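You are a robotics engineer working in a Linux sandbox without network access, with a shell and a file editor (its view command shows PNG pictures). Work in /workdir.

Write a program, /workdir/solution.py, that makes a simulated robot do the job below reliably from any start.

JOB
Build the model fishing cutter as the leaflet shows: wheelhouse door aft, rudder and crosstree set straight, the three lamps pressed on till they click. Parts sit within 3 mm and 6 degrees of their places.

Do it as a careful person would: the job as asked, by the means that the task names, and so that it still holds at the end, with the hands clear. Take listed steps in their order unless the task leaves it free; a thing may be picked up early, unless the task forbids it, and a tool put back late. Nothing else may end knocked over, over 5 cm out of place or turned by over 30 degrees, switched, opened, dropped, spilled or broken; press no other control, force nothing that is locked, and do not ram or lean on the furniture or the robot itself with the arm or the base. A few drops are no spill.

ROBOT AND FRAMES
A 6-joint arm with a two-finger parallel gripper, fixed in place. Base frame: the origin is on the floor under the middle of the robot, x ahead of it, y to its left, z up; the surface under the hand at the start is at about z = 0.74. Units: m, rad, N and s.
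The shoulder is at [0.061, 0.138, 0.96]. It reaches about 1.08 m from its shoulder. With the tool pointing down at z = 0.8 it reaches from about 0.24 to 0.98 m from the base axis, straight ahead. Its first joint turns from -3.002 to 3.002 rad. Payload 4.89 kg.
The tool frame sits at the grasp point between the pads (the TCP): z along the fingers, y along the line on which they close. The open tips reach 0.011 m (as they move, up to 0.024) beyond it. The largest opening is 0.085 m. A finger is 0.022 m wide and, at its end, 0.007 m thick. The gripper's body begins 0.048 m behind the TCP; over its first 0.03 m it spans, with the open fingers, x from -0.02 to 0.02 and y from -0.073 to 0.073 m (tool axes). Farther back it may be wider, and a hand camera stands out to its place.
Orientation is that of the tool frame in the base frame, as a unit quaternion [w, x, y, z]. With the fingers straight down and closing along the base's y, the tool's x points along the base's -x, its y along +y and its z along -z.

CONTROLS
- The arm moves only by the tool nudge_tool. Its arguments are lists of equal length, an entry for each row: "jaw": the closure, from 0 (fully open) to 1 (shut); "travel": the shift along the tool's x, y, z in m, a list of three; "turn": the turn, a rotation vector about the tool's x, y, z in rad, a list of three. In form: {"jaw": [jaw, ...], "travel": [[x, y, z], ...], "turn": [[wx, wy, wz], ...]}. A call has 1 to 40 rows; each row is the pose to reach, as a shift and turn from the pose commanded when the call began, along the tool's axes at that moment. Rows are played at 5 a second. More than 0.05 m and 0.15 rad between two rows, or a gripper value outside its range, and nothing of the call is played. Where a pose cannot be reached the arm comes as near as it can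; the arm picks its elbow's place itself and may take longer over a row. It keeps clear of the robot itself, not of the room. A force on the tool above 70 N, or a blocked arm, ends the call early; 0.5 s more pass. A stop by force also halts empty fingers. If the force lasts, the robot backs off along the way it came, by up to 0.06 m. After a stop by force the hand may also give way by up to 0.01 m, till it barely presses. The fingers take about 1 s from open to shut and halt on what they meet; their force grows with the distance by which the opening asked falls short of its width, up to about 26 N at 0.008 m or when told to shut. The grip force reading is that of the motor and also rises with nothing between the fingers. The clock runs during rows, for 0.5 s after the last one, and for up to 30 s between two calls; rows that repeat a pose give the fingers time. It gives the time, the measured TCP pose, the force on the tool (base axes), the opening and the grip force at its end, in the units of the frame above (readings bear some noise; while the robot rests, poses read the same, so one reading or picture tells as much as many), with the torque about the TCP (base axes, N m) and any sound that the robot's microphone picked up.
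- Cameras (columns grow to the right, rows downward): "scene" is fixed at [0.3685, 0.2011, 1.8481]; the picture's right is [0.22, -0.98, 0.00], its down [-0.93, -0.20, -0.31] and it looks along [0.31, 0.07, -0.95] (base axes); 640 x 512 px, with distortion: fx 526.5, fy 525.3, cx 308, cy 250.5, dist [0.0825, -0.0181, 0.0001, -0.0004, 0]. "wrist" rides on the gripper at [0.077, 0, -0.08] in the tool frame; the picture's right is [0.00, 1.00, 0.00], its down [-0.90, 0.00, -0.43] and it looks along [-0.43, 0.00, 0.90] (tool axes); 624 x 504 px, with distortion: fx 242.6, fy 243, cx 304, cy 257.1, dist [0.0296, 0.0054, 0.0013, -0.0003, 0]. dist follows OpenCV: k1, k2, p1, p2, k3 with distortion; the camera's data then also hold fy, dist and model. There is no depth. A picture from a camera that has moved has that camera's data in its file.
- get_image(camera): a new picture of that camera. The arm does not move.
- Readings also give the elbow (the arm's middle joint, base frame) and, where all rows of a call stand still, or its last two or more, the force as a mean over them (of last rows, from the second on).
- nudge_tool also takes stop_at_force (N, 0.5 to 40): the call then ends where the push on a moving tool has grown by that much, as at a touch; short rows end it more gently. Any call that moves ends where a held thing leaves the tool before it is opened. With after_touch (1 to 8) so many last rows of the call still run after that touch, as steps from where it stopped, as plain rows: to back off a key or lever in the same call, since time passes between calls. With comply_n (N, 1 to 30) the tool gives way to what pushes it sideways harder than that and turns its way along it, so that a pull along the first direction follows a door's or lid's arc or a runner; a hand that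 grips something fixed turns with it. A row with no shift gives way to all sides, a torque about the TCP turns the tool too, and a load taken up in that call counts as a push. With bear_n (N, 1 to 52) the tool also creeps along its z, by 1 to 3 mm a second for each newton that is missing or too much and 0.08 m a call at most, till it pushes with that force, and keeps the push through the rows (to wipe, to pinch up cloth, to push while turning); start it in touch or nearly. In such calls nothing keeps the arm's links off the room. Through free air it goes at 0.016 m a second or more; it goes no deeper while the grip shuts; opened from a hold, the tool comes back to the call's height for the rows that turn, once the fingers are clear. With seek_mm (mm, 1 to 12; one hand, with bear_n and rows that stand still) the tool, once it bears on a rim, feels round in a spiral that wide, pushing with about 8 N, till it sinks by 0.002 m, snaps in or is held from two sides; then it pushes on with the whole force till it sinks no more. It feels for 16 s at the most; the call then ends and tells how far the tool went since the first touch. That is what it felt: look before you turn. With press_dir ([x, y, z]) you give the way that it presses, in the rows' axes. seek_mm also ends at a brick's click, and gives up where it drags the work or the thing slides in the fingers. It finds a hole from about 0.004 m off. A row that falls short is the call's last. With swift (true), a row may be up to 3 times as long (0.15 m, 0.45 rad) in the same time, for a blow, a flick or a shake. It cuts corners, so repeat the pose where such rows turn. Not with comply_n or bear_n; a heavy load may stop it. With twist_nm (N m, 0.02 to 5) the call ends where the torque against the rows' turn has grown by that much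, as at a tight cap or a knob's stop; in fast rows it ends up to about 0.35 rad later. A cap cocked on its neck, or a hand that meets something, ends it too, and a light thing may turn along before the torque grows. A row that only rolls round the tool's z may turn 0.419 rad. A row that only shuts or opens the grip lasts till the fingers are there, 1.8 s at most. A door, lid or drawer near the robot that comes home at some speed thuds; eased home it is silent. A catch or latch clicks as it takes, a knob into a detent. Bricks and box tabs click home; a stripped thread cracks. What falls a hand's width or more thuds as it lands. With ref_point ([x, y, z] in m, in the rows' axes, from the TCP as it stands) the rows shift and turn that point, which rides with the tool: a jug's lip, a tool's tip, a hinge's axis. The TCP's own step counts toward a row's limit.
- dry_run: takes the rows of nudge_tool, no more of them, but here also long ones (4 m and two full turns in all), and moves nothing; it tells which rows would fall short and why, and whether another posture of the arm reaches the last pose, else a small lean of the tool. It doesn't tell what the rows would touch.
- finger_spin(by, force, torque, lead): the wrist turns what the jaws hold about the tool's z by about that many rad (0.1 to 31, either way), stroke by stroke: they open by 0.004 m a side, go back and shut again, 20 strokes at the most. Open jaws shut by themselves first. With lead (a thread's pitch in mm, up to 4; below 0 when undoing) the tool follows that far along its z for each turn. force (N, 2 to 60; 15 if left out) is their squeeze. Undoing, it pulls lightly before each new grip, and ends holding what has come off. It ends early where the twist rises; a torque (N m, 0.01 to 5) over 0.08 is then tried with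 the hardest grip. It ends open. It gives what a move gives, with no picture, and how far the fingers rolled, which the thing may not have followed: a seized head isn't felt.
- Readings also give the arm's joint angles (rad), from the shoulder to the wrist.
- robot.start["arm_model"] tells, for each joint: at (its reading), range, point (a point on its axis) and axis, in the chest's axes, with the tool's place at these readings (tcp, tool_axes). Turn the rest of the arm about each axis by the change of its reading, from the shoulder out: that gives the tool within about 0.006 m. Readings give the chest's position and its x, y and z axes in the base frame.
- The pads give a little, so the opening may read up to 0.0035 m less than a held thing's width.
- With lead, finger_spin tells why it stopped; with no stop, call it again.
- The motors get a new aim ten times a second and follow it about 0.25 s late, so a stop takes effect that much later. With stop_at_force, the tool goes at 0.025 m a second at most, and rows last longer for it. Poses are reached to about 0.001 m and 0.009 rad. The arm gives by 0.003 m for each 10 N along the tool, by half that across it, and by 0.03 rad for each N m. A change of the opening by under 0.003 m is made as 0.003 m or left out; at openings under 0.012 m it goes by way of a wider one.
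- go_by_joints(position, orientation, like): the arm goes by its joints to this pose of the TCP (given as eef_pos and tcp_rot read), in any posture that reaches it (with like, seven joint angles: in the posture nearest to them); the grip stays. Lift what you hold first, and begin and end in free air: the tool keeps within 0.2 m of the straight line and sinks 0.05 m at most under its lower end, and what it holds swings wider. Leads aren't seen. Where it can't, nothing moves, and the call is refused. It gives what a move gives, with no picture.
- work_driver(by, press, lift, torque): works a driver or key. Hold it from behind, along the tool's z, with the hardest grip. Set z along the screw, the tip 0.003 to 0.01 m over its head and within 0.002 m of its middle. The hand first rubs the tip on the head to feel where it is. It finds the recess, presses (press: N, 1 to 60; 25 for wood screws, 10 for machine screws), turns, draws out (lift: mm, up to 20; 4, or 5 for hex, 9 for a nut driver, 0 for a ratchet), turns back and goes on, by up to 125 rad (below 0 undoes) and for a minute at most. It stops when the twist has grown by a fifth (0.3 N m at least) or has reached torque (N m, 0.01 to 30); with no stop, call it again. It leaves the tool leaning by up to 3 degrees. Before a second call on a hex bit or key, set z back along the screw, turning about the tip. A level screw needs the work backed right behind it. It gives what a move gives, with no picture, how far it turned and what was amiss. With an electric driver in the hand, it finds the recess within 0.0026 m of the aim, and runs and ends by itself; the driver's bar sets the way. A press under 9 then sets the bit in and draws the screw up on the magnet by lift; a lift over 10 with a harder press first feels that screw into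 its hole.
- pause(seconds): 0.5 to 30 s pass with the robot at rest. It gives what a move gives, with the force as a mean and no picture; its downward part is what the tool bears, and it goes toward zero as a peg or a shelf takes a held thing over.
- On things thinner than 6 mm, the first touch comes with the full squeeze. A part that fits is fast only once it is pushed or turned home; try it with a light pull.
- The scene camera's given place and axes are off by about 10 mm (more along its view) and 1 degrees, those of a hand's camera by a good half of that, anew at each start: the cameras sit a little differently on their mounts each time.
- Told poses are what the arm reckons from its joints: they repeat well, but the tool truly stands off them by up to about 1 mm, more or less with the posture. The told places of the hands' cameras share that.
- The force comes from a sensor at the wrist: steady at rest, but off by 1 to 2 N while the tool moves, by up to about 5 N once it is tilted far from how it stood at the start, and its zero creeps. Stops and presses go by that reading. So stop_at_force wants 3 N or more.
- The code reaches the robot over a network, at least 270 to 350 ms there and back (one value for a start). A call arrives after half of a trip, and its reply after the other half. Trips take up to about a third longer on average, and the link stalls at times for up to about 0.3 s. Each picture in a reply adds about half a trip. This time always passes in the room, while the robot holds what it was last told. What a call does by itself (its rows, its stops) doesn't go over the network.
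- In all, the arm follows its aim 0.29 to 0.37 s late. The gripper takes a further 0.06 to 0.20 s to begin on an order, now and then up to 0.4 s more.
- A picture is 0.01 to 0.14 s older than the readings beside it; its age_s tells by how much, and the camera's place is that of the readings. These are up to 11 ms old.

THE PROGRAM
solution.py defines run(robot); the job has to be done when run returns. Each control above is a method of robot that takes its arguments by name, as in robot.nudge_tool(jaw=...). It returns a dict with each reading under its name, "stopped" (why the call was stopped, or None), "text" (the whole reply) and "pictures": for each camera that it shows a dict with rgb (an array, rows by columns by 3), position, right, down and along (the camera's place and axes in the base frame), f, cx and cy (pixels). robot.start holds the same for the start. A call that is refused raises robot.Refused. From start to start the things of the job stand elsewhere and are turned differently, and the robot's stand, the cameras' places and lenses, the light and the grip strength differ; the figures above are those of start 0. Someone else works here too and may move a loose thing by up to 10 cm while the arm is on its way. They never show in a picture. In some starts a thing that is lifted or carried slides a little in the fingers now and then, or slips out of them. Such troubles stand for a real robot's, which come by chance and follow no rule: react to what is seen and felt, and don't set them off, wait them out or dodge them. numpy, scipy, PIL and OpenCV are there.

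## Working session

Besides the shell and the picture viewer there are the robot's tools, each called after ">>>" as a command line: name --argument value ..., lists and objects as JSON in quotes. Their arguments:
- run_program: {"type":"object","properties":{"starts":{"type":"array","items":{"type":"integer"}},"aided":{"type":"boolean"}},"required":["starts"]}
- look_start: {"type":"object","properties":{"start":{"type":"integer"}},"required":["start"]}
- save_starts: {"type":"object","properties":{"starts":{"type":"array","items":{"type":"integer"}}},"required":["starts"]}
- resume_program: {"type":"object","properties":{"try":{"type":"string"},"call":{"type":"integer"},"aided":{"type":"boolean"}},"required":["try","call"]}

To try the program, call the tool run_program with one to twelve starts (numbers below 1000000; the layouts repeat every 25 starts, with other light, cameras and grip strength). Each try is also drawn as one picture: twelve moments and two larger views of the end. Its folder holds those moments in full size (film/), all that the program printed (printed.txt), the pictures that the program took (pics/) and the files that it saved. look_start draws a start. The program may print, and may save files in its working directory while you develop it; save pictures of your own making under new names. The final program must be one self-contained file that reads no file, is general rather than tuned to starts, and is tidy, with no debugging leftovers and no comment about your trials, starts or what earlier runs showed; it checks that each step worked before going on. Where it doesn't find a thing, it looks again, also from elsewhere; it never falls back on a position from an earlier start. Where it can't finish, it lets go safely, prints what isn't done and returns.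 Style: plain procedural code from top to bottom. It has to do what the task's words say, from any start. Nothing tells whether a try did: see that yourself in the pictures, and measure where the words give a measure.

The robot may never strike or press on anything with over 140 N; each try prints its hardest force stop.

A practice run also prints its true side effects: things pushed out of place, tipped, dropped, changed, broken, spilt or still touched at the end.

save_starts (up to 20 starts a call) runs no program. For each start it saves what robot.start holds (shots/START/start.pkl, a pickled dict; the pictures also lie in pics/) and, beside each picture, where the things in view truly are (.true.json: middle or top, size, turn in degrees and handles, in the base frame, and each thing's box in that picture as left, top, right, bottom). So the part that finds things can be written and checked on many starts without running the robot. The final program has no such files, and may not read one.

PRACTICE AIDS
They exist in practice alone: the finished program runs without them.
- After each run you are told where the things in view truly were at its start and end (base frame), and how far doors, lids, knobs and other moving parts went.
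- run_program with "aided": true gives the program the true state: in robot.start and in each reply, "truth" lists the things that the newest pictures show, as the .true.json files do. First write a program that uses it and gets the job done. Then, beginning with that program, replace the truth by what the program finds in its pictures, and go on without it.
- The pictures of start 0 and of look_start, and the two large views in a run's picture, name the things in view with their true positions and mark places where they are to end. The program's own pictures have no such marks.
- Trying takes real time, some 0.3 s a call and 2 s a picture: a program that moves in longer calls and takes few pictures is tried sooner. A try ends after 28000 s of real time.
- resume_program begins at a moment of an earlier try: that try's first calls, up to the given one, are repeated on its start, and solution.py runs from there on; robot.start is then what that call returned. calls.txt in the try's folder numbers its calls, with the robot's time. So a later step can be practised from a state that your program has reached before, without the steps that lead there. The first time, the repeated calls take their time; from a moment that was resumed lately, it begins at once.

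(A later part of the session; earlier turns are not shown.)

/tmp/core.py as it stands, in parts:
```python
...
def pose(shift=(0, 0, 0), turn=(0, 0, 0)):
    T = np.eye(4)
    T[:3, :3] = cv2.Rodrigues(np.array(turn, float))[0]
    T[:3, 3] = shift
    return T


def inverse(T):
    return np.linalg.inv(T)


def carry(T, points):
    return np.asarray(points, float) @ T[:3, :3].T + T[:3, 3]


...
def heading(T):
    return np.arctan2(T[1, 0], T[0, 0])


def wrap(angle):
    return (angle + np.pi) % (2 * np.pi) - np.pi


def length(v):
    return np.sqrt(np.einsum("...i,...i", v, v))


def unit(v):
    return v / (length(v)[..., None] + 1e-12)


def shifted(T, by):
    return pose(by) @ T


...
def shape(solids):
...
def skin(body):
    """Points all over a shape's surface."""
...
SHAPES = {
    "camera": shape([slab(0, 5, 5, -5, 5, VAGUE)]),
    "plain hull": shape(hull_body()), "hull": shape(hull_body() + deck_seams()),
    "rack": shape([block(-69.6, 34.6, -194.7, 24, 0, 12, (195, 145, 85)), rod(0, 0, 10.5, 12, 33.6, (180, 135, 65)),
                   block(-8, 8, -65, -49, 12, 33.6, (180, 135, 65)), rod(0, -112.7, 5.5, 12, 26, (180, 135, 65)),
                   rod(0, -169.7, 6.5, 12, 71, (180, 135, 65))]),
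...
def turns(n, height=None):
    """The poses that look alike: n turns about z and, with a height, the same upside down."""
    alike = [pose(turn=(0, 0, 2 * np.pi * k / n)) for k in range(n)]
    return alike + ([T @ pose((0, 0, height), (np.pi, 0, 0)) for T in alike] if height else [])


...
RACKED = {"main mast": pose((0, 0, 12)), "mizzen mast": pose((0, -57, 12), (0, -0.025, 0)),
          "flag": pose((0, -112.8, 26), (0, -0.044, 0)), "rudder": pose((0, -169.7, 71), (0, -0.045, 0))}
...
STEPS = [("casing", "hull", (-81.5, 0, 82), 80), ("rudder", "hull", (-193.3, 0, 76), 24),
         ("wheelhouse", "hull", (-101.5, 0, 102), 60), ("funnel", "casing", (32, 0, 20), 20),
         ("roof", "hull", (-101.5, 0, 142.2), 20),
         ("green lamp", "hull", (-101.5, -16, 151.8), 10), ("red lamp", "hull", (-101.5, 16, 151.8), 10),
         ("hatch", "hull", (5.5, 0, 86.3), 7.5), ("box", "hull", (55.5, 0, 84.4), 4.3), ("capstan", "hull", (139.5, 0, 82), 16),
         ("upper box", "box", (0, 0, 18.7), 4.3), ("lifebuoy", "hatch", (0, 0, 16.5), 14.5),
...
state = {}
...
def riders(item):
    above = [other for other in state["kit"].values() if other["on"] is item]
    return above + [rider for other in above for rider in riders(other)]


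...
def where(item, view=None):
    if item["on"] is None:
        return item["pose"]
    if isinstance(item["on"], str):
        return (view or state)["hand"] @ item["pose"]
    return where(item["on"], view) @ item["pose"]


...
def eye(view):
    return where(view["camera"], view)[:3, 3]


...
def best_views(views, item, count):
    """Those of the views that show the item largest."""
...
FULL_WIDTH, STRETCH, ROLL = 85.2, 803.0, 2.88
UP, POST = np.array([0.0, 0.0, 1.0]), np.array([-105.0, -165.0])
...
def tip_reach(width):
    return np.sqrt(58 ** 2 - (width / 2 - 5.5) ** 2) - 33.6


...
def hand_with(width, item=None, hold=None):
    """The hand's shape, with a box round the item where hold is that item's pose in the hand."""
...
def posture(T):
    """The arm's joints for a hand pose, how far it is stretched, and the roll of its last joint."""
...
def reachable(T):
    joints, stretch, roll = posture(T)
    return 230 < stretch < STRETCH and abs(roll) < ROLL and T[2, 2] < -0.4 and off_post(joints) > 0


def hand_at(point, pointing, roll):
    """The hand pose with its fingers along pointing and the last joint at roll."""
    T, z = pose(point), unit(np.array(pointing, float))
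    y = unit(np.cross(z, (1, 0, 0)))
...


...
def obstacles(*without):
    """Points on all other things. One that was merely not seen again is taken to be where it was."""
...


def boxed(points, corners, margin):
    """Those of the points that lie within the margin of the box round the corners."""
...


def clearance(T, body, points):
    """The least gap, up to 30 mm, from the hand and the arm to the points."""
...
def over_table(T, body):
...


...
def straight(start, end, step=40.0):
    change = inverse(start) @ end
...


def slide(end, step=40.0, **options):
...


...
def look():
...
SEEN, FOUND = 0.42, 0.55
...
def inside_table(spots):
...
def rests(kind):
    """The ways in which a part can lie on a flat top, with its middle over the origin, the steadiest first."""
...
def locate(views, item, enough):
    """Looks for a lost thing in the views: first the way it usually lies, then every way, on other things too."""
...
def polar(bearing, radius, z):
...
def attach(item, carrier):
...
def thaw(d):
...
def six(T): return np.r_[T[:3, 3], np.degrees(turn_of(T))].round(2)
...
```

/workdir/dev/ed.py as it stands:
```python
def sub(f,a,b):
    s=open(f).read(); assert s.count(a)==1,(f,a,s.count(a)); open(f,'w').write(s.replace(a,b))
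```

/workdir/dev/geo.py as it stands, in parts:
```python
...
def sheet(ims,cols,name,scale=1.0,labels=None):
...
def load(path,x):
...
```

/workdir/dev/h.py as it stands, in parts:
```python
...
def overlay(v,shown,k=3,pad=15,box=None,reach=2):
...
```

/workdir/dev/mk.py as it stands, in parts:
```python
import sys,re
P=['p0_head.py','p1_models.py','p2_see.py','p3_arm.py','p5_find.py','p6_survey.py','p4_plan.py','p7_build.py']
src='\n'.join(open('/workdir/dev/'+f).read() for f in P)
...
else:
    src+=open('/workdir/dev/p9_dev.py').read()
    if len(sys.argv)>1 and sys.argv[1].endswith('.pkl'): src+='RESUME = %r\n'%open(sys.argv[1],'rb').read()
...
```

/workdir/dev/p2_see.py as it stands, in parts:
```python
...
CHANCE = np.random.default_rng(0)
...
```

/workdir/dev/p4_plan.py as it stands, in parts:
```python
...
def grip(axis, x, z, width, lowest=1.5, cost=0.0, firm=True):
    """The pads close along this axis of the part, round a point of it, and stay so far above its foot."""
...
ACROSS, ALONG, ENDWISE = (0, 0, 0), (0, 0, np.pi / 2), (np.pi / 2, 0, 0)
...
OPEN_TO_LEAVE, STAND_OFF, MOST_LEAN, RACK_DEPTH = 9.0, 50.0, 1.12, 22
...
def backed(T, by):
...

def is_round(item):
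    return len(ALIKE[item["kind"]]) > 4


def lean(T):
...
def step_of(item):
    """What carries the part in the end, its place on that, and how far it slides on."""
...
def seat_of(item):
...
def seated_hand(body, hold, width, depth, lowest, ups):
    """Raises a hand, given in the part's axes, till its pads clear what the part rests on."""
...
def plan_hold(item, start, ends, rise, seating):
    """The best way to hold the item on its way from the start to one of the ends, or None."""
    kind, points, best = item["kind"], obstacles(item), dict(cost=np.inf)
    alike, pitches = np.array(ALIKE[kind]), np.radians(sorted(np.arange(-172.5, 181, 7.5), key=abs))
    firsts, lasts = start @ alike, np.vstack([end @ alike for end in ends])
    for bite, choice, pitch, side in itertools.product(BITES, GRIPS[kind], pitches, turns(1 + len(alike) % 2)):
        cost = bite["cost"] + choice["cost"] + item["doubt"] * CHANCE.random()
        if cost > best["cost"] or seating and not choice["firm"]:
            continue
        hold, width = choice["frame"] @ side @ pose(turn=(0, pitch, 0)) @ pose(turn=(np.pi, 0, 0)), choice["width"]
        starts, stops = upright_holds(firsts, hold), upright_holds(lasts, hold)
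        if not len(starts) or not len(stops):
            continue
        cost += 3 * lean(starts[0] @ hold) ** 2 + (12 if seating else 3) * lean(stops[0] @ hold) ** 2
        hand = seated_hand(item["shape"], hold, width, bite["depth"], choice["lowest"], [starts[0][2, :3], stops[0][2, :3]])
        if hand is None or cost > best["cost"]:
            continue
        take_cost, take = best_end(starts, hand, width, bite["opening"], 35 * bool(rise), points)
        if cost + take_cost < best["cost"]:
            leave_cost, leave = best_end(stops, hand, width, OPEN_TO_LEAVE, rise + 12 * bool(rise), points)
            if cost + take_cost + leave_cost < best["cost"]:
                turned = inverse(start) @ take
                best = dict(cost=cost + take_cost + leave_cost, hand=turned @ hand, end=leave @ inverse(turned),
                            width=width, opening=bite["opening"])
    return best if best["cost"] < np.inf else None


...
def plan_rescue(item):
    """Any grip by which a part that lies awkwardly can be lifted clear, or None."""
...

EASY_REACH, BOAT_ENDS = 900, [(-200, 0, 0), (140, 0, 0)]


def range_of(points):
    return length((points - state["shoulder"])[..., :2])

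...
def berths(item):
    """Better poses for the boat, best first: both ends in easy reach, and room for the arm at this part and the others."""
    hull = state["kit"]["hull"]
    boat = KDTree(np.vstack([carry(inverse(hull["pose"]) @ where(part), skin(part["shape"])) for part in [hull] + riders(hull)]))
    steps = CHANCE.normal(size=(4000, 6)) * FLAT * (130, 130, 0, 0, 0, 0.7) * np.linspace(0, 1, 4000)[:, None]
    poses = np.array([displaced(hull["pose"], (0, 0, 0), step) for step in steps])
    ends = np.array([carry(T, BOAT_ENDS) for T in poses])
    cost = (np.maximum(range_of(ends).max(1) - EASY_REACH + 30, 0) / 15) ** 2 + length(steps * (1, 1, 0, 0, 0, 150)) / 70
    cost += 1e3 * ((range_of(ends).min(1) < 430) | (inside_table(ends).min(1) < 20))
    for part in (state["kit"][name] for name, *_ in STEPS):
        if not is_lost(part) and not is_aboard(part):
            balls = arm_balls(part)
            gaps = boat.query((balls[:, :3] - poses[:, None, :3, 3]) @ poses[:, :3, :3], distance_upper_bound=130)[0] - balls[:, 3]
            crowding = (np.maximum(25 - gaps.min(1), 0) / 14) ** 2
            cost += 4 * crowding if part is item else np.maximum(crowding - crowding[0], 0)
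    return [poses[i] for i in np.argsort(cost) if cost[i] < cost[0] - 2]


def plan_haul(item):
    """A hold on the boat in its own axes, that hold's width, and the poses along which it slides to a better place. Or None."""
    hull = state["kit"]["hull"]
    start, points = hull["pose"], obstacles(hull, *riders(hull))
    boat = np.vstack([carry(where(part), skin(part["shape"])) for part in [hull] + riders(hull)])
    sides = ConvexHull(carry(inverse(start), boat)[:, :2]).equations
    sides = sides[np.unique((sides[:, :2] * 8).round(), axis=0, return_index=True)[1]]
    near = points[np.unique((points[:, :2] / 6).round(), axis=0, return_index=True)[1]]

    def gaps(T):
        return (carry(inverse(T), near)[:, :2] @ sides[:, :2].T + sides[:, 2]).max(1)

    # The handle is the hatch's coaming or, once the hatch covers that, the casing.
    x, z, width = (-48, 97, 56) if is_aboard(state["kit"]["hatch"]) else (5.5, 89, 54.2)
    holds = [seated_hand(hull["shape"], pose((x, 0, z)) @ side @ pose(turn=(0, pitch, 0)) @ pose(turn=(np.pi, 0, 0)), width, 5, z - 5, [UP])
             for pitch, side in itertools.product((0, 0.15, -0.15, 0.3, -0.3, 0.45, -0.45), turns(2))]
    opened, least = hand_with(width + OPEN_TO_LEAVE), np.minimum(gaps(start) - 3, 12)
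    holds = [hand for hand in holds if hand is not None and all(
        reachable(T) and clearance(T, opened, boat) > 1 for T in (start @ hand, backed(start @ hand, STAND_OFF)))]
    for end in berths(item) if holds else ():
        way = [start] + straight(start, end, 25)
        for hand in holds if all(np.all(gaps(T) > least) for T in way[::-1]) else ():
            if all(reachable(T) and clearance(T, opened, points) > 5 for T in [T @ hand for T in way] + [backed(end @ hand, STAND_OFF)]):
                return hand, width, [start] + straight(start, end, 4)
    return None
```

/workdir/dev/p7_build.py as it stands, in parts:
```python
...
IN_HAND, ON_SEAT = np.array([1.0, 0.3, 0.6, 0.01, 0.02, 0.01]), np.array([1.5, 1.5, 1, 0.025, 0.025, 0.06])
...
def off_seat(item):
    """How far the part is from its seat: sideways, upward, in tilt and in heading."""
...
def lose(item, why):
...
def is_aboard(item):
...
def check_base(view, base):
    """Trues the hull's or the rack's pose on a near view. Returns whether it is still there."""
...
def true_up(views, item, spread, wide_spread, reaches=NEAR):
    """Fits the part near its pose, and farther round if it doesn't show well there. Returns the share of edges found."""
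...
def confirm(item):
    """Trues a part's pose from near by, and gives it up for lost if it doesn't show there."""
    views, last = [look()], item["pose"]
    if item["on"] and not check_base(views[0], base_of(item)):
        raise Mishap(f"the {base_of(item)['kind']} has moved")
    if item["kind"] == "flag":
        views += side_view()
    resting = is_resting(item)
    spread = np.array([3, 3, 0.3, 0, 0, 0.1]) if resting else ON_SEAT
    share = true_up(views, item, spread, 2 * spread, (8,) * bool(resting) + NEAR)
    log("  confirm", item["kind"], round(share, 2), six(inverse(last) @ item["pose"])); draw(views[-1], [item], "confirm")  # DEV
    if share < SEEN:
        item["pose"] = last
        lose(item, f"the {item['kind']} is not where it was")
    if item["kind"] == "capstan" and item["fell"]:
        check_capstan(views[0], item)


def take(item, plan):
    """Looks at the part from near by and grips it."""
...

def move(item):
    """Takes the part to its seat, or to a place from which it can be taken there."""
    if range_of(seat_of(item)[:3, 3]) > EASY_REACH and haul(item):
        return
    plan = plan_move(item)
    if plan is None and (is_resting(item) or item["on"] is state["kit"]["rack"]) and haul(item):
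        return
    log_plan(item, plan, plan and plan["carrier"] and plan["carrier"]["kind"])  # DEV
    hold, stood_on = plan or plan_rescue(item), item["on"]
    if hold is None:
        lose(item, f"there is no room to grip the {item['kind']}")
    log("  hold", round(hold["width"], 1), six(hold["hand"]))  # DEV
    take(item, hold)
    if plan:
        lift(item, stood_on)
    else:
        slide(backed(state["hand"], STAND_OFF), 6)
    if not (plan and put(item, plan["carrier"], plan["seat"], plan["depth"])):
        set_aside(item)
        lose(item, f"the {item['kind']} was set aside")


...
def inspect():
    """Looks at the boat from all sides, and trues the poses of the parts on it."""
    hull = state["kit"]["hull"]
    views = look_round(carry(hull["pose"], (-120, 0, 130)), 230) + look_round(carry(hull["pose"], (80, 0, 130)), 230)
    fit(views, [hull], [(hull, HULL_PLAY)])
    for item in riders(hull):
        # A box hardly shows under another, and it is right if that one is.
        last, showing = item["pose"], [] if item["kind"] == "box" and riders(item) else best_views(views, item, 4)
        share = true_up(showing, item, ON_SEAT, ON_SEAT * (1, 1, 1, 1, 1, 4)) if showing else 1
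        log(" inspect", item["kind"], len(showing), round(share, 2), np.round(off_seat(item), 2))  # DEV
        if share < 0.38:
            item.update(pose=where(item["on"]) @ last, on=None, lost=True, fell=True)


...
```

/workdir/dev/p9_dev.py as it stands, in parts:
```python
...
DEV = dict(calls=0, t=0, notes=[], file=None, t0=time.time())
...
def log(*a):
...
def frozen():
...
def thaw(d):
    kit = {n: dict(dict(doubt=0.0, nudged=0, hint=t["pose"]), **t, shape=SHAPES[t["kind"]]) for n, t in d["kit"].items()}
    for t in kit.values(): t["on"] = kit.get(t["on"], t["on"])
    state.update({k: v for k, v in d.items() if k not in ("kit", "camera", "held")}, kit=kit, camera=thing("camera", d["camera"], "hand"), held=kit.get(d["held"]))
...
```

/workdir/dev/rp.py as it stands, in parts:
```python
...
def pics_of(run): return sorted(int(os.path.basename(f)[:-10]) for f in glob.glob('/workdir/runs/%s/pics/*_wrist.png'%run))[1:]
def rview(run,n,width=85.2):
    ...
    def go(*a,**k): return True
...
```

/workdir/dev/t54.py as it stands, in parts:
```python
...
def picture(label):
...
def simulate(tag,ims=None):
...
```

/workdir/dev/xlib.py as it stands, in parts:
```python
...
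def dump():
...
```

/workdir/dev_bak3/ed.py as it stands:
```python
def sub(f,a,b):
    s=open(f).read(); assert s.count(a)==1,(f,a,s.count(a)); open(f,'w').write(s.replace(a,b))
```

```bash
cd /workdir/dev; cat > t55.py <<'E'
exec(open('t54.py').read())
thaw(pickle.load(open('/tmp/state12.pkl','rb')))
K=state['kit']
for name,*_ in STEPS[:7]:
    item=K[name]; item.update(pose=seat_of(item),on=None); attach(item,step_of(item)[0])
hull=K['hull']; start=hull['pose']
boat = np.vstack([carry(where(part), skin(part["shape"])) for part in [hull] + riders(hull)])
for x,z,width in ((-48, 97, 56),(5.5, 89, 54.2)):
  for pitch, side in itertools.product((0, 0.15, -0.15, 0.3, -0.3, 0.45, -0.45), turns(2)):
    hand=seated_hand(hull["shape"], pose((x, 0, z)) @ side @ pose(turn=(0, pitch, 0)) @ pose(turn=(np.pi, 0, 0)), width, 5, z - 5, [UP])
    if hand is None: print(pitch,None); continue
    print(x,pitch,hand[:3,3].round(),[(bool(reachable(T)),round(posture(T)[1]),round(posture(T)[2],2),round(clearance(T,hand_with(width+9),boat),1)) for T in (start@hand,backed(start@hand,50))])
b=berths(K['hatch']); print(len(b),[six(inverse(start)@T)[[0,1,5]] for T in b[:5]])
sheet([picture('12')],1,'a.png',1.5)
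E
python t55.py; python - <<'E'
import cv2
a=[cv2.imread('/workdir/v/'+n) for n in ('a.png','h12.png','h13.png')]
a[0]=cv2.resize(a[0],(392,350),interpolation=cv2.INTER_AREA); a[0]=cv2.copyMakeBorder(a[0],0,0,0,a[1].shape[1]-392,0)
import numpy as np
cv2.imwrite('/workdir/v/a.png',np.vstack(a))
E
```

```text
-48 0 [-48.   0. 112.] [(False, 797, np.float64(3.14), np.float64(4.5)), (False, 807, np.float64(3.14), np.float64(14.5))]
-48 0 [-48.  -0. 112.] [(True, 797, np.float64(-0.0), np.float64(4.5)), (False, 807, np.float64(-0.0), np.float64(14.5))]
-48 0.15 [-46.   0. 113.] [(False, 839, np.float64(3.14), np.float64(4.5)), (False, 856, np.float64(3.14), np.float64(20.7))]
-48 0.15 [-50.  -0. 113.] [(True, 758, np.float64(-0.0), np.float64(-2.1)), (True, 760, np.float64(-0.0), np.float64(6.4))]
-48 -0.15 [-50.   0. 113.] [(False, 758, np.float64(3.14), np.float64(-2.1)), (False, 760, np.float64(3.14), np.float64(6.4))]
-48 -0.15 [-46.  -0. 113.] [(False, 839, np.float64(-0.0), np.float64(4.5)), (False, 856, np.float64(-0.0), np.float64(20.7))]
-48 0.3 [-44.   0. 114.] [(False, 880, np.float64(3.14), np.float64(4.5)), (False, 904, np.float64(3.14), np.float64(22.6))]
-48 0.3 [-52.  -0. 114.] [(True, 721, np.float64(-0.0), np.float64(-5.6)), (True, 714, np.float64(-0.0), np.float64(3.5))]
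-48 -0.3 [-52.   0. 114.] [(False, 721, np.float64(3.14), np.float64(-5.6)), (False, 714, np.float64(3.14), np.float64(3.5))]
-48 -0.3 [-44.  -0. 114.] [(False, 880, np.float64(-0.0), np.float64(4.5)), (False, 904, np.float64(-0.0), np.float64(22.6))]
-48 0.45 [-42.   0. 115.] [(False, 921, np.float64(3.14), np.float64(4.5)), (False, 951, np.float64(3.14), np.float64(22.6))]
-48 0.45 [-54.  -0. 115.] [(True, 688, np.float64(-0.0), np.float64(-8.4)), (True, 672, np.float64(-0.0), np.float64(3.5))]
-48 -0.45 [-54.   0. 115.] [(False, 688, np.float64(3.14), np.float64(-8.4)), (False, 672, np.float64(3.14), np.float64(3.5))]
-48 -0.45 [-42.  -0. 115.] [(False, 921, np.float64(-0.0), np.float64(4.5)), (False, 951, np.float64(-0.0), np.float64(22.6))]
5.5 0 [  6.   0. 104.] [(False, 849, np.float64(3.14), np.float64(4.0)), (False, 858, np.float64(3.14), np.float64(30.0))]
5.5 0 [  6.  -0. 104.] [(False, 849, np.float64(-0.0), np.float64(1.2)), (False, 858, np.float64(-0.0), np.float64(30.0))]
5.5 0.15 [  8.   0. 106.] [(False, 890, np.float64(3.14), np.float64(4.2)), (False, 907, np.float64(3.14), np.float64(30.0))]
5.5 0.15 [  3.  -0. 106.] [(False, 810, np.float64(-0.0), np.float64(-11.4)), (False, 811, np.float64(-0.0), np.float64(26.6))]
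5.5 -0.15 [  3.   0. 106.] [(False, 810, np.float64(3.14), np.float64(3.8)), (False, 811, np.float64(3.14), np.float64(26.6))]
5.5 -0.15 [  8.  -0. 106.] [(False, 890, np.float64(-0.0), np.float64(4.2)), (False, 907, np.float64(-0.0), np.float64(30.0))]
5.5 0.3 [ 10.   0. 107.] [(False, 932, np.float64(3.14), np.float64(4.3)), (False, 955, np.float64(3.14), np.float64(30.0))]
5.5 0.3 [  1.  -0. 107.] [(True, 773, np.float64(-0.0), np.float64(-17.3)), (True, 765, np.float64(-0.0), np.float64(22.3))]
5.5 -0.3 [  1.   0. 107.] [(False, 773, np.float64(3.14), np.float64(3.3)), (False, 765, np.float64(3.14), np.float64(22.3))]
5.5 -0.3 [ 10.  -0. 107.] [(False, 932, np.float64(-0.0), np.float64(4.3)), (False, 955, np.float64(-0.0), np.float64(30.0))]
5.5 0.45 [ 12.   0. 107.] [(False, 973, np.float64(3.14), np.float64(3.9)), (False, 1002, np.float64(3.14), np.float64(30.0))]
5.5 0.45 [ -1.  -0. 107.] [(True, 740, np.float64(-0.0), np.float64(-17.3)), (True, 724, np.float64(-0.0), np.float64(13.7))]
5.5 -0.45 [ -1.   0. 107.] [(False, 740, np.float64(3.14), np.float64(-5.0)), (False, 724, np.float64(3.14), np.float64(19.7))]
5.5 -0.45 [ 12.  -0. 107.] [(False, 973, np.float64(-0.0), np.float64(3.9)), (False, 1002, np.float64(-0.0), np.float64(30.0))]
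1741 [array([-208.3 ,    1.7 ,   -8.45]), array([-195.27,    5.23,   18.2 ]), array([-188.01,   -6.08,   17.62]), array([-165.34,   24.3 ,   68.65]), array([-140.68,   17.12,   50.6 ])]
```

View /workdir/v/a.png

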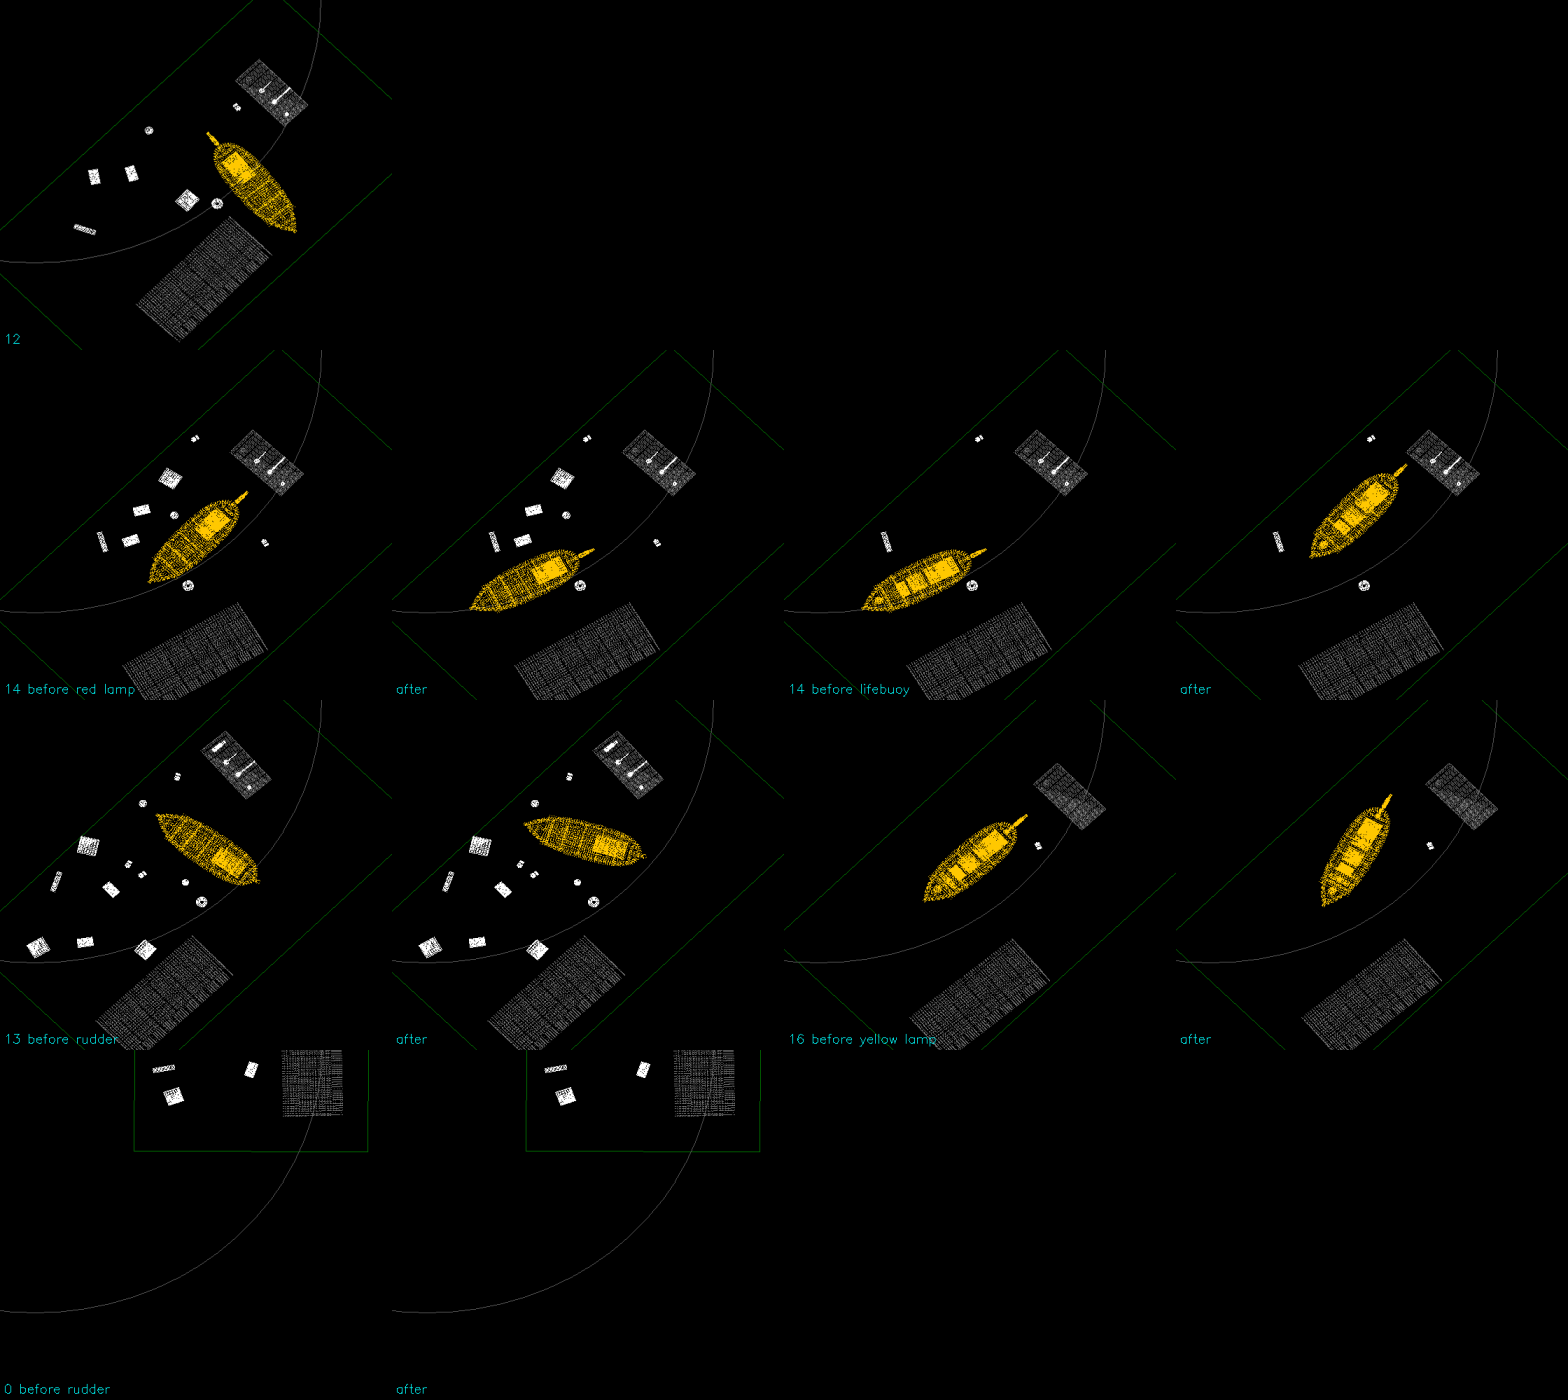

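```bash
cd /workdir/dev; python - <<'E'
from ed import sub
sub('p4_plan.py','''    # The handle is the hatch's coaming or, once the hatch covers that, the casing.
    x, z, width = (-48, 97, 56) if is_aboard(state["kit"]["hatch"]) else (5.5, 89, 54.2)
    holds = [seated_hand(hull["shape"], pose((x, 0, z)) @ side @ pose(turn=(0, pitch, 0)) @ pose(turn=(np.pi, 0, 0)), width, 5, z - 5, [UP])
             for pitch, side in itertools.product((0, 0.15, -0.15, 0.3, -0.3, 0.45, -0.45), turns(2))]
    opened, least = hand_with(width + OPEN_TO_LEAVE), np.minimum(gaps(start) - 3, 12)
    holds = [hand for hand in holds if hand is not None and all(
        reachable(T) and clearance(T, opened, boat) > 1 for T in (start @ hand, backed(start @ hand, STAND_OFF)))]
    for end in berths(item) if holds else ():
        way = [start] + straight(start, end, 25)
        for hand in holds if all(np.all(gaps(T) > least) for T in way[::-1]) else ():
            if all(reachable(T) and clearance(T, opened, points) > 5 for T in [T @ hand for T in way] + [backed(end @ hand, STAND_OFF)]):
                return hand, width, [start] + straight(start, end, 4)
    return None
''','''    def is_clear(hands, width, things, gap):
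        return all(reachable(T) and clearance(T, hand_with(width + OPEN_TO_LEAVE), things) > gap
                   for T in hands + [backed(hands[-1], STAND_OFF)])

    holds, least = [], np.minimum(gaps(start) - 3, 12)
    for (name, choice), pitch, side in itertools.product(HANDLES, (0, 0.15, -0.15, 0.3, -0.3, 0.45, -0.45), turns(2)):
        hand = seated_hand(hull["shape"], pitched(choice["frame"] @ side, pitch), choice["width"], 5, choice["lowest"], [UP])
        if is_aboard(state["kit"][name]) and hand is not None and is_clear([start @ hand], choice["width"], boat, 1):
            holds.append((hand, choice["width"]))
    for end in berths(item) if holds else ():
        way = [start] + straight(start, end, 25)
        for hand, width in holds if all(np.all(gaps(T) > least) for T in way[::-1]) else ():
            if is_clear([T @ hand for T in way], width, points, 5):
                return hand, width, [start] + straight(start, end, 4)
    return None
''')
sub('p4_plan.py','''EASY_REACH, BOAT_ENDS = 900, [(-200, 0, 0), (140, 0, 0)]
''','''EASY_REACH, BOAT_ENDS = 900, [(-200, 0, 0), (140, 0, 0)]
# The boat is held by the hatch's coaming, by the casing or by the mizzen's socket.
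HANDLES = [("hull", grip(ACROSS, 5.5, 89, 54.2, 84)), ("casing", grip(ACROSS, -48, 97, 56, 92)),
           ("casing", grip(ACROSS, -56, 97, 56, 92)), ("hull", grip(ACROSS, -154.5, 95, 16.2, 90))]
''')
sub('p4_plan.py','''choice["frame"] @ side @ pose(turn=(0, pitch, 0)) @ pose(turn=(np.pi, 0, 0)), choice["width"]''','''pitched(choice["frame"] @ side, pitch), choice["width"]''')
sub('p4_plan.py','''def is_round(item):''','''def pitched(frame, pitch):
    """The hand that comes down on a grip's frame, turned by pitch about the line on which it closes."""
    return frame @ pose(turn=(0, pitch, 0)) @ pose(turn=(np.pi, 0, 0))


def is_round(item):''')
sub('p4_plan.py','length(steps * (1, 1, 0, 0, 0, 150)) / 70','length(steps * (1, 1, 0, 0, 0, 200)) / 60')
sub('p4_plan.py','(np.maximum(25 - gaps.min(1), 0) / 14) ** 2','(np.maximum(18 - gaps.min(1), 0) / 12) ** 2')
sub('p4_plan.py','cost += 4 * crowding if part','cost += 3 * crowding if part')
# clicked lamps
sub('p7_build.py','''    views, last = [look()], item["pose"]
    if item["on"] and not''','''    if item["clicked"]:
        # A lamp that has clicked sits fast in its place: a pull on it would lift the boat.
        item.update(pose=pose(step_of(item)[1]), on=step_of(item)[0])
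        return
    views, last = [look()], item["pose"]
    if item["on"] and not''')
sub('p7_build.py','''        last, showing = item["pose"], [] if item["kind"] == "box" and riders(item) else best_views(views, item, 4)
''','''        sure = item["clicked"] or item["kind"] == "box" and riders(item)
        last, showing = item["pose"], [] if sure else best_views(views, item, 4)
''')
E
grep -n "clicked" p*.py; cat > t56.py <<'E'
exec(open('t54.py').read())
# synthetic layouts: a real layout with the hull re-placed and the parts re-scattered
def synth(seed):
    R=np.random.default_rng(seed); thaw(pickle.load(open('/tmp/state%d.pkl'%R.integers(1,17),'rb'))); K=state['kit']
    names=[n for n,*_ in STEPS if n not in RACKED]; loose=[K[n] for n in names]
    fixed=np.vstack([carry(where(t),skin(t['shape'])) for t in (K['rack'],K['leaflet'])])[:,:2]; tree=KDTree(fixed)
    d=where(K['hull'])[:3,3]-state['shoulder']; b0=np.arctan2(d[1],d[0]); hs=skin(K['hull']['shape'])[::7]
    while True:
        b=b0+R.normal()*0.12; r=R.uniform(670,830) if R.random()<0.75 else R.uniform(830,950)
        T=pose(polar(b,r,state['table']),(0,0,b+(R.choice([-1,1])*np.pi/2+R.normal()*0.2 if R.random()<0.5 else R.uniform(-np.pi,np.pi))))
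        p=carry(T,hs)
        if tree.query(p[:,:2])[0].min()>25 and inside_table(p).min()>10: break
    K['hull']['pose']=T; fixed=np.vstack([fixed,p[:,:2]])
    for t in loose:
        rest=rests(t['kind'])[0] if 'lamp' in t['kind'] else np.eye(4); tree=KDTree(fixed)
        while True:
            T=pose(polar(b0+R.uniform(-0.75,0.55),R.uniform(480,1010),state['table']),(0,0,R.uniform(-4,4)))@rest
            p=carry(T,skin(t['shape'])[::3])
            lf=carry(inverse(where(K['leaflet'])),T[:3,3])
            if tree.query(p[:,:2])[0].min()>27 and inside_table(p).min()>25 and lf[0]>0 and length(T[:2,3]-where(K['hull'])[:2,3])<560: break
        t['pose']=T; fixed=np.vstack([fixed,p[:,:2]])
    H=where(K['hull']); d=H[:3,3]-state['shoulder']
    return '%d r%d rel%d'%(seed,range_of(H[:3,3]),np.degrees(wrap(heading(H)-np.arctan2(d[1],d[0]))))
if 't56' in sys.argv[0]:
    for seed in range(int(sys.argv[1]),int(sys.argv[2])): simulate(synth(seed))
E
(timeout 280 python t54.py 12 14 > /tmp/a.log 2>&1 & timeout 280 python t54.py 13 16 0 > /tmp/b.log 2>&1; wait); cat /tmp/a.log /tmp/b.log
```

```text
p2_see.py:11:    return dict(kind=kind, shape=SHAPES[kind], pose=at, hint=at, on=on, lost=False, fell=False, clicked=False, nudged=0, doubt=0.0)
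p7_build.py:96:    if item["clicked"]:
p7_build.py:97:        # A lamp that has clicked sits fast in its place: a pull on it would lift the boat.
p7_build.py:208:    item["clicked"] = "snap" in state["sounds"]
p7_build.py:306:                item["clicked"] = "snap" in state["sounds"]
p7_build.py:378:            log("  off seat", np.round([sideways, height, tilt, twist], 2), item["clicked"])  # DEV
p7_build.py:384:                if item["clicked"] or pushes > 1 and height < 1.5:
p7_build.py:411:        sure = item["clicked"] or item["kind"] == "box" and riders(item)
p7_build.py:422:            if not (is_aboard(item) and sits_right(item, 1.2) and (item["clicked"] or "lamp" not in name))]
12 ok 49 casing R15/15(9.7) 0/0(0.8) | rudder 3/0(0.9) | wheelhou 0/0(0.8) | funnel 8/8(0.3) | roof 0/0(0.2) | green la R0/0(7.6) R45/45(4.0) 0/0(0.1) | red lamp R45/45(4.4) 0/0(0.3) | hatch HAUL-221,3,-4>860 0/0(1.6) | box 8/8(0.7) | capstan 0/0(0.0) | upper bo 0/0(1.0) | lifebuoy 8/8(1.2) | mizzen m 1/0(0.5) | main mas 8/8(0.3) | flag 3/0(0.6) | crosstre 0/0(0.2) | yellow l R22/22(14.0) R45/45(4.0) 0/0(0.2)
14 ok 31 casing 23/23(4.5) | rudder 3/0(1.1) | wheelhou 0/0(0.6) | funnel 0/0(0.1) | roof 0/0(0.7) | green la R0/0(7.7) R45/45(4.2) 0/0(0.1) | red lamp none HAUL228,-34,-19>874 R45/45(4.2) 8/8(0.4) | hatch 0/0(2.0) | box 8/8(0.6) | capstan 8/8(0.3) | upper bo 0/0(1.0) | lifebuoy none HAUL183,-54,-23>878 15/15(2.2) | mizzen m 6/8(1.6) | main mas 8/8(0.3) | flag 12/15(2.6) | crosstre 0/0(0.8) | yellow l R45/45(4.5) 7/8(0.5)
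13 ok 24 casing 0/0(0.8) | rudder HAUL54,4,19>873 3/0(1.1) | wheelhou 8/8(1.7) | funnel 0/0(0.0) | roof 0/0(0.2) | green la R45/45(3.8) 0/0(0.0) | red lamp R0/0(8.5) R45/45(4.0) 0/0(0.1) | hatch 0/0(1.7) | box 8/8(0.6) | capstan 0/0(0.0) | upper bo 0/0(0.8) | lifebuoy 0/0(0.9) | mizzen m 1/0(0.3) | main mas 0/0(0.0) | flag 5/8(0.7) | crosstre 0/0(0.6) | yellow l R45/45(4.0) 0/0(0.2)
16 ok 61 casing 0/0(1.7) | rudder 3/0(1.0) | wheelhou 8/8(0.8) | funnel 0/0(0.1) | roof 0/0(0.7) | green la R45/45(4.0) 0/0(0.1) | red lamp R8/7(13.7) R45/45(4.0) 0/0(0.1) | hatch 23/23(5.7) | box 8/8(1.0) | capstan 0/0(0.1) | upper bo 0/0(0.9) | lifebuoy 8/8(2.2) | mizzen m 6/8(1.1) | main mas 15/15(1.0) | flag 3/0(0.8) | crosstre 15/15(2.4) | yellow l none HAUL23,-37,12>745 R8/8(7.5) R45/45(4.2) 0/0(0.2)
0 ok 25 casing 0/0(1.3) | rudder HAUL71,14,0>894 5/8(3.5) | wheelhou 0/0(1.0) | funnel 0/0(0.0) | roof 0/0(0.3) | green la R0/0(7.2) R45/45(3.8) 0/0(0.1) | red lamp R7/8(7.6) R45/45(4.0) 0/0(0.1) | hatch 0/0(1.8) | box 8/8(0.4) | capstan 0/0(0.0) | upper bo 0/0(0.7) | lifebuoy 0/0(1.1) | mizzen m 6/8(0.3) | main mas 8/8(0.3) | flag 5/8(0.4) | crosstre 0/0(0.4) | yellow l R45/45(3.9) 0/0(0.2)
```

```bash
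cd /workdir/dev; python - <<'E'
from ed import sub
sub('p7_build.py','''        # A box hardly shows under another, and it is right if that one is.
        sure = item["clicked"] or item["kind"] == "box" and riders(item)
''','''        # The side lamps pin what is under them. A box hardly shows under another, and it is right if that one is.
        sure = item["clicked"] or item["kind"] in ("casing", "wheelhouse", "roof") or item["kind"] == "box" and riders(item)
''')
E
cat > t57.py <<'E'
exec(open('rp.py').read())
run='025_start12'
thaw(pickle.load(open('/tmp/state12.pkl','rb')))
calls=[int(l.split()[0]) for l in open('/workdir/runs/%s/calls.txt'%run) if 'get_image' in l]
m=dict(zip(calls,pics_of(run))); K=state['kit']
for name,*_ in STEPS[:6]:
    item=K[name]; item.update(pose=seat_of(item),on=None); attach(item,step_of(item)[0])
it=K['green lamp']; ims=[]; P=it['pose']
for c,w in ((143,23),(145,30)):
  v=rview(run,m[c],w); check_base(v,K['hull'])
  for k in range(4):
    it['pose']=P; print(c,round(true_up([v],it,ON_SEAT,2*ON_SEAT),2),np.round(off_seat(it),2))
  ims.append(overlay(v,[it,K['roof']],6))
sheet(ims,2,'a.png')
E
python t57.py; (timeout 3000 python t56.py 0 25 > /tmp/s1.log 2>&1 &) ; sleep 1
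```

```text
  base hull 0.89 [-0.32 -0.2   0.25  0.    0.   -0.02]
143 0.55 [ 0.42 -0.15  0.01  0.  ]
143 0.6 [ 3.83 -3.51  0.09  0.  ]
143 0.67 [ 3.98 -3.85  0.08  0.  ]
143 0.55 [ 0.42 -0.15  0.01  0.  ]
  base hull 0.9 [ 0.18  0.11 -0.19  0.    0.    0.02]
145 0.63 [ 0.34 -0.36  0.01  0.  ]
145 0.63 [ 0.34 -0.36  0.01  0.  ]
145 0.63 [ 0.34 -0.36  0.01  0.  ]
145 0.63 [ 0.34 -0.36  0.01  0.  ]
```

View /workdir/v/a.png

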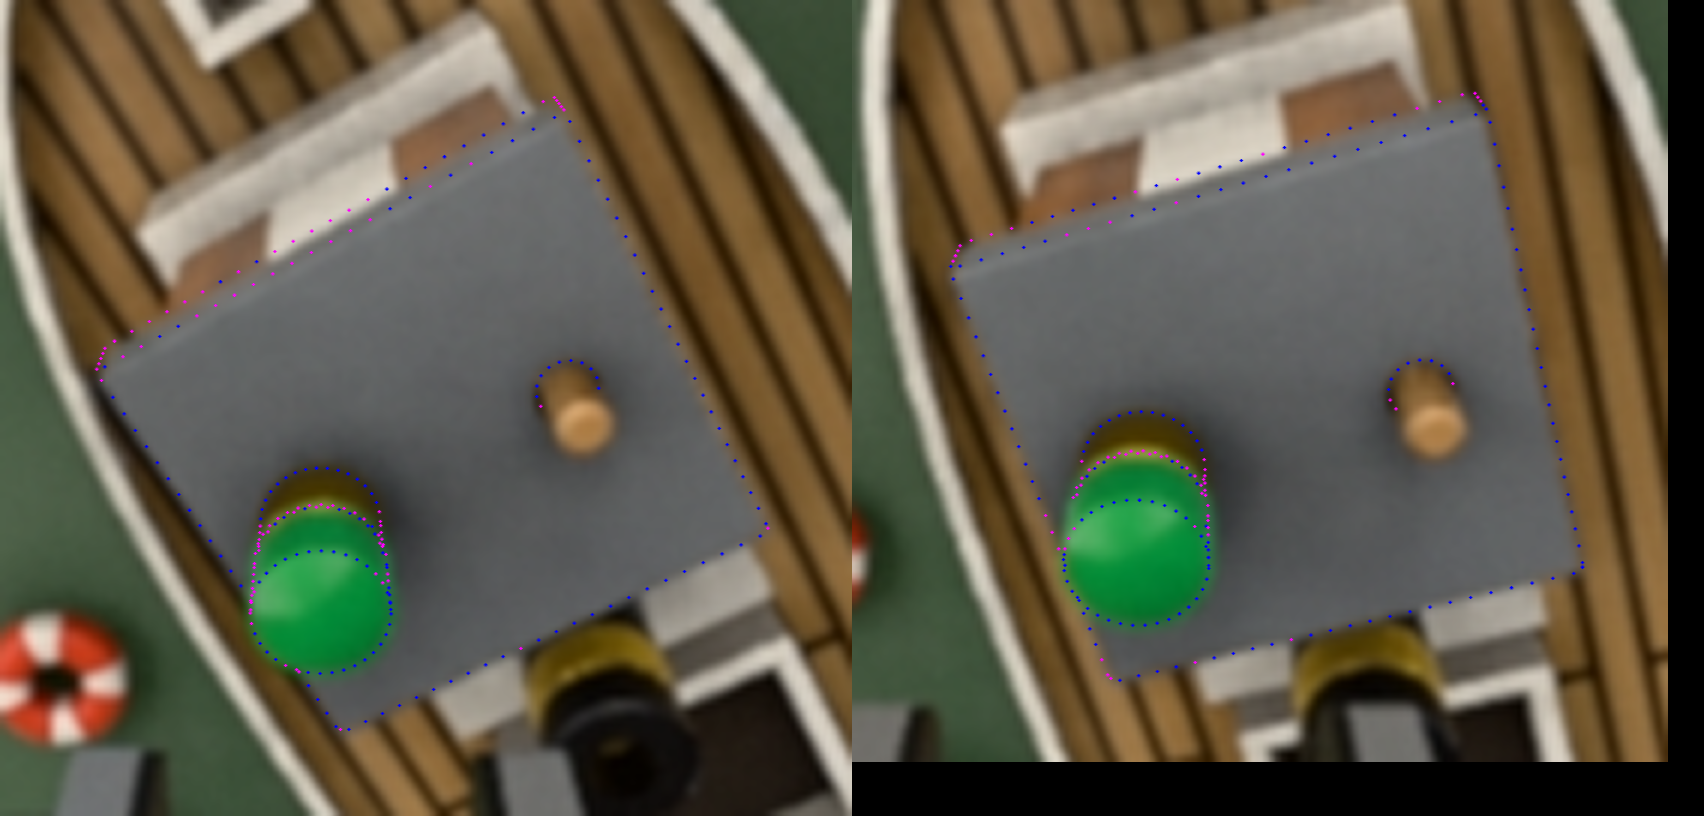

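```bash
cd /workdir/dev; cat >> p4_plan.py <<'E'


def plan_shove(item):
    """Two poses of the shut hand between which its tips push a wedged part toward more room, or None."""
    surface, points, shut = carry(where(item), skin(item["shape"])), obstacles(item), hand_with(0)
    floor, shoves = surface[:, 2].min(), []
    upper, around = surface[surface[:, 2] > (floor + surface[:, 2].max()) / 2], boxed(points, surface, 80)
    walls = KDTree(around[around[:, 2] > floor + 4])
    for _ in range(2000):
        way, tip = unit(CHANCE.normal(size=3) * (1, 1, 0)), (CHANCE.choice(surface) + surface.mean(0)) / 2
        T = backed(hand_at(tip, CHANCE.normal(size=3) * (0.5, 0.5, 0) - UP, CHANCE.uniform(-ROLL, ROLL)), tip_reach(0))
        room = [np.minimum(walls.query(upper + way * gone)[0].min(), 12) for gone in (5, 10, 15, 20)]
        shoves.append((lean(T) ** 2 - np.sum(room) / 4, shifted(T, -way * ((tip - surface) @ way).max()), way))
    for _, T, way in sorted(shoves, key=lambda shove: shove[0]):
        poses = [shifted(T, way * gone) for gone in (-14, -4, 6, 12)]
        if over_table(T, shut) > 1 and clearance(poses[0], shut, surface) > 1 > clearance(poses[1], shut, surface) + 1.5:
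            if all(reachable(W) and clearance(W, shut, points) > 1.5 for W in poses + [backed(poses[0], by) for by in (20, STAND_OFF)]):
                return poses[0], poses[-1]
    return None
E
python - <<'E'
from ed import sub
sub('p7_build.py','''def move(item):''','''def shove(item):
    """Pushes a part that can't be gripped a little way with the shut fingertips."""
    plan, item["stuck"] = plan_shove(item), False
    log("  shove", plan and [six(T) for T in plan])  # DEV
    if plan and go(backed(plan[0], STAND_OFF), 0):
        if not slide(plan[0], 4, stop_at_force=5):
            slide(plan[1], 2, stop_at_force=5)
            slide(plan[0], 6)
        slide(backed(plan[0], STAND_OFF), 8)
    lose(item, f"there is no room to grip the {item['kind']}")


def move(item):''')
sub('p7_build.py','''    hold, stood_on = plan or plan_rescue(item), item["on"]
    if hold is None:
        lose(item, f"there is no room to grip the {item['kind']}")
''','''    hold, stood_on = plan or not item["stuck"] and plan_rescue(item), item["on"]
    if not hold:
        shove(item)
''')
sub('p7_build.py','''    take(item, hold)
    if plan:''','''    item["stuck"] = not plan
    take(item, hold)
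    item["stuck"] = False
    if plan:''')
sub('p2_see.py','''    return dict(kind=kind, shape=SHAPES[kind], pose=at, hint=at, on=on, lost=False, fell=False, clicked=False, nudged=0, doubt=0.0)''',
'''    return dict(kind=kind, shape=SHAPES[kind], pose=at, hint=at, on=on, lost=False, fell=False, stuck=False, clicked=False,
                nudged=0, doubt=0.0)''')
sub('p9_dev.py','dict(doubt=0.0, nudged=0,','dict(doubt=0.0, stuck=False, nudged=0,')
E
cat > t58.py <<'E'
exec(open('rp.py').read())
run='025_start16'
thaw(pickle.load(open('/tmp/state16.pkl','rb')))
calls=[int(l.split()[0]) for l in open('/workdir/runs/%s/calls.txt'%run) if 'get_image' in l]
m=dict(zip(calls,pics_of(run))); K=state['kit']; H=K['hull']; H0=H['pose']
for name,*_ in STEPS[:-1]:
    item=K[name]; item.update(pose=seat_of(item),on=None,clicked='lamp' in name); attach(item,step_of(item)[0])
for c in (31,124,224,310,314,332,340,380,408,425,440,456,472,489):
    v=rview(run,m[c],20); check_base(v,H); H['lost']=False; print(c,six(inverse(H0)@H['pose'])[[0,1,5]])
    if c==332: H1=H['pose']
H['pose']=H1
it=K['yellow lamp']; it.update(lost=True,fell=True,pose=H1@pose((100,0,200)))
pickle.dump(dict(state=dict(frozen(),jaw=0.0),name='yellow lamp',calls=331),open('/tmp/r16.pkl','wb'))
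V=[rview(run,m[c]) for c in (332,334,336,338)]
locate(V,it,FOUND); print(six(inverse(H['pose'])@it['pose']),(inverse(H['pose'])@it['pose'])[:3,2])
for k in range(4):
    t0=time.time(); p=plan_shove(it); print(p and [(carry(inverse(H['pose'])@T,(0,0,24)).round(),(inverse(H['pose'])@T)[:3,2].round(2)) for T in p],time.time()-t0)
sheet([overlay(v,[it],6,25) for v in V],4,'a.png')
E
python t58.py | grep -v "base"; cat /tmp/s1.log
```

```text
31 [ 0.91 -0.09 -0.  ]
124 [-2.52  0.78  0.06]
0 r834 rel-116 ok 28 rudder HAUL36,1,6>902 12/15(2.8) | funnel 45/45(14.8) | hatch 30/30(15.3) | crosstre none HAUL1,-96,-21>874 23/23(3.0)
1 r757 rel96 ok 22 Traceback (most recent call last):
  File "/workdir/dev/t58.py", line 9, in <module>
    v=rview(run,m[c],20); check_base(v,H); H['lost']=False; print(c,six(inverse(H0)@H['pose'])[[0,1,5]])
                ~^^^
KeyError: 224
```

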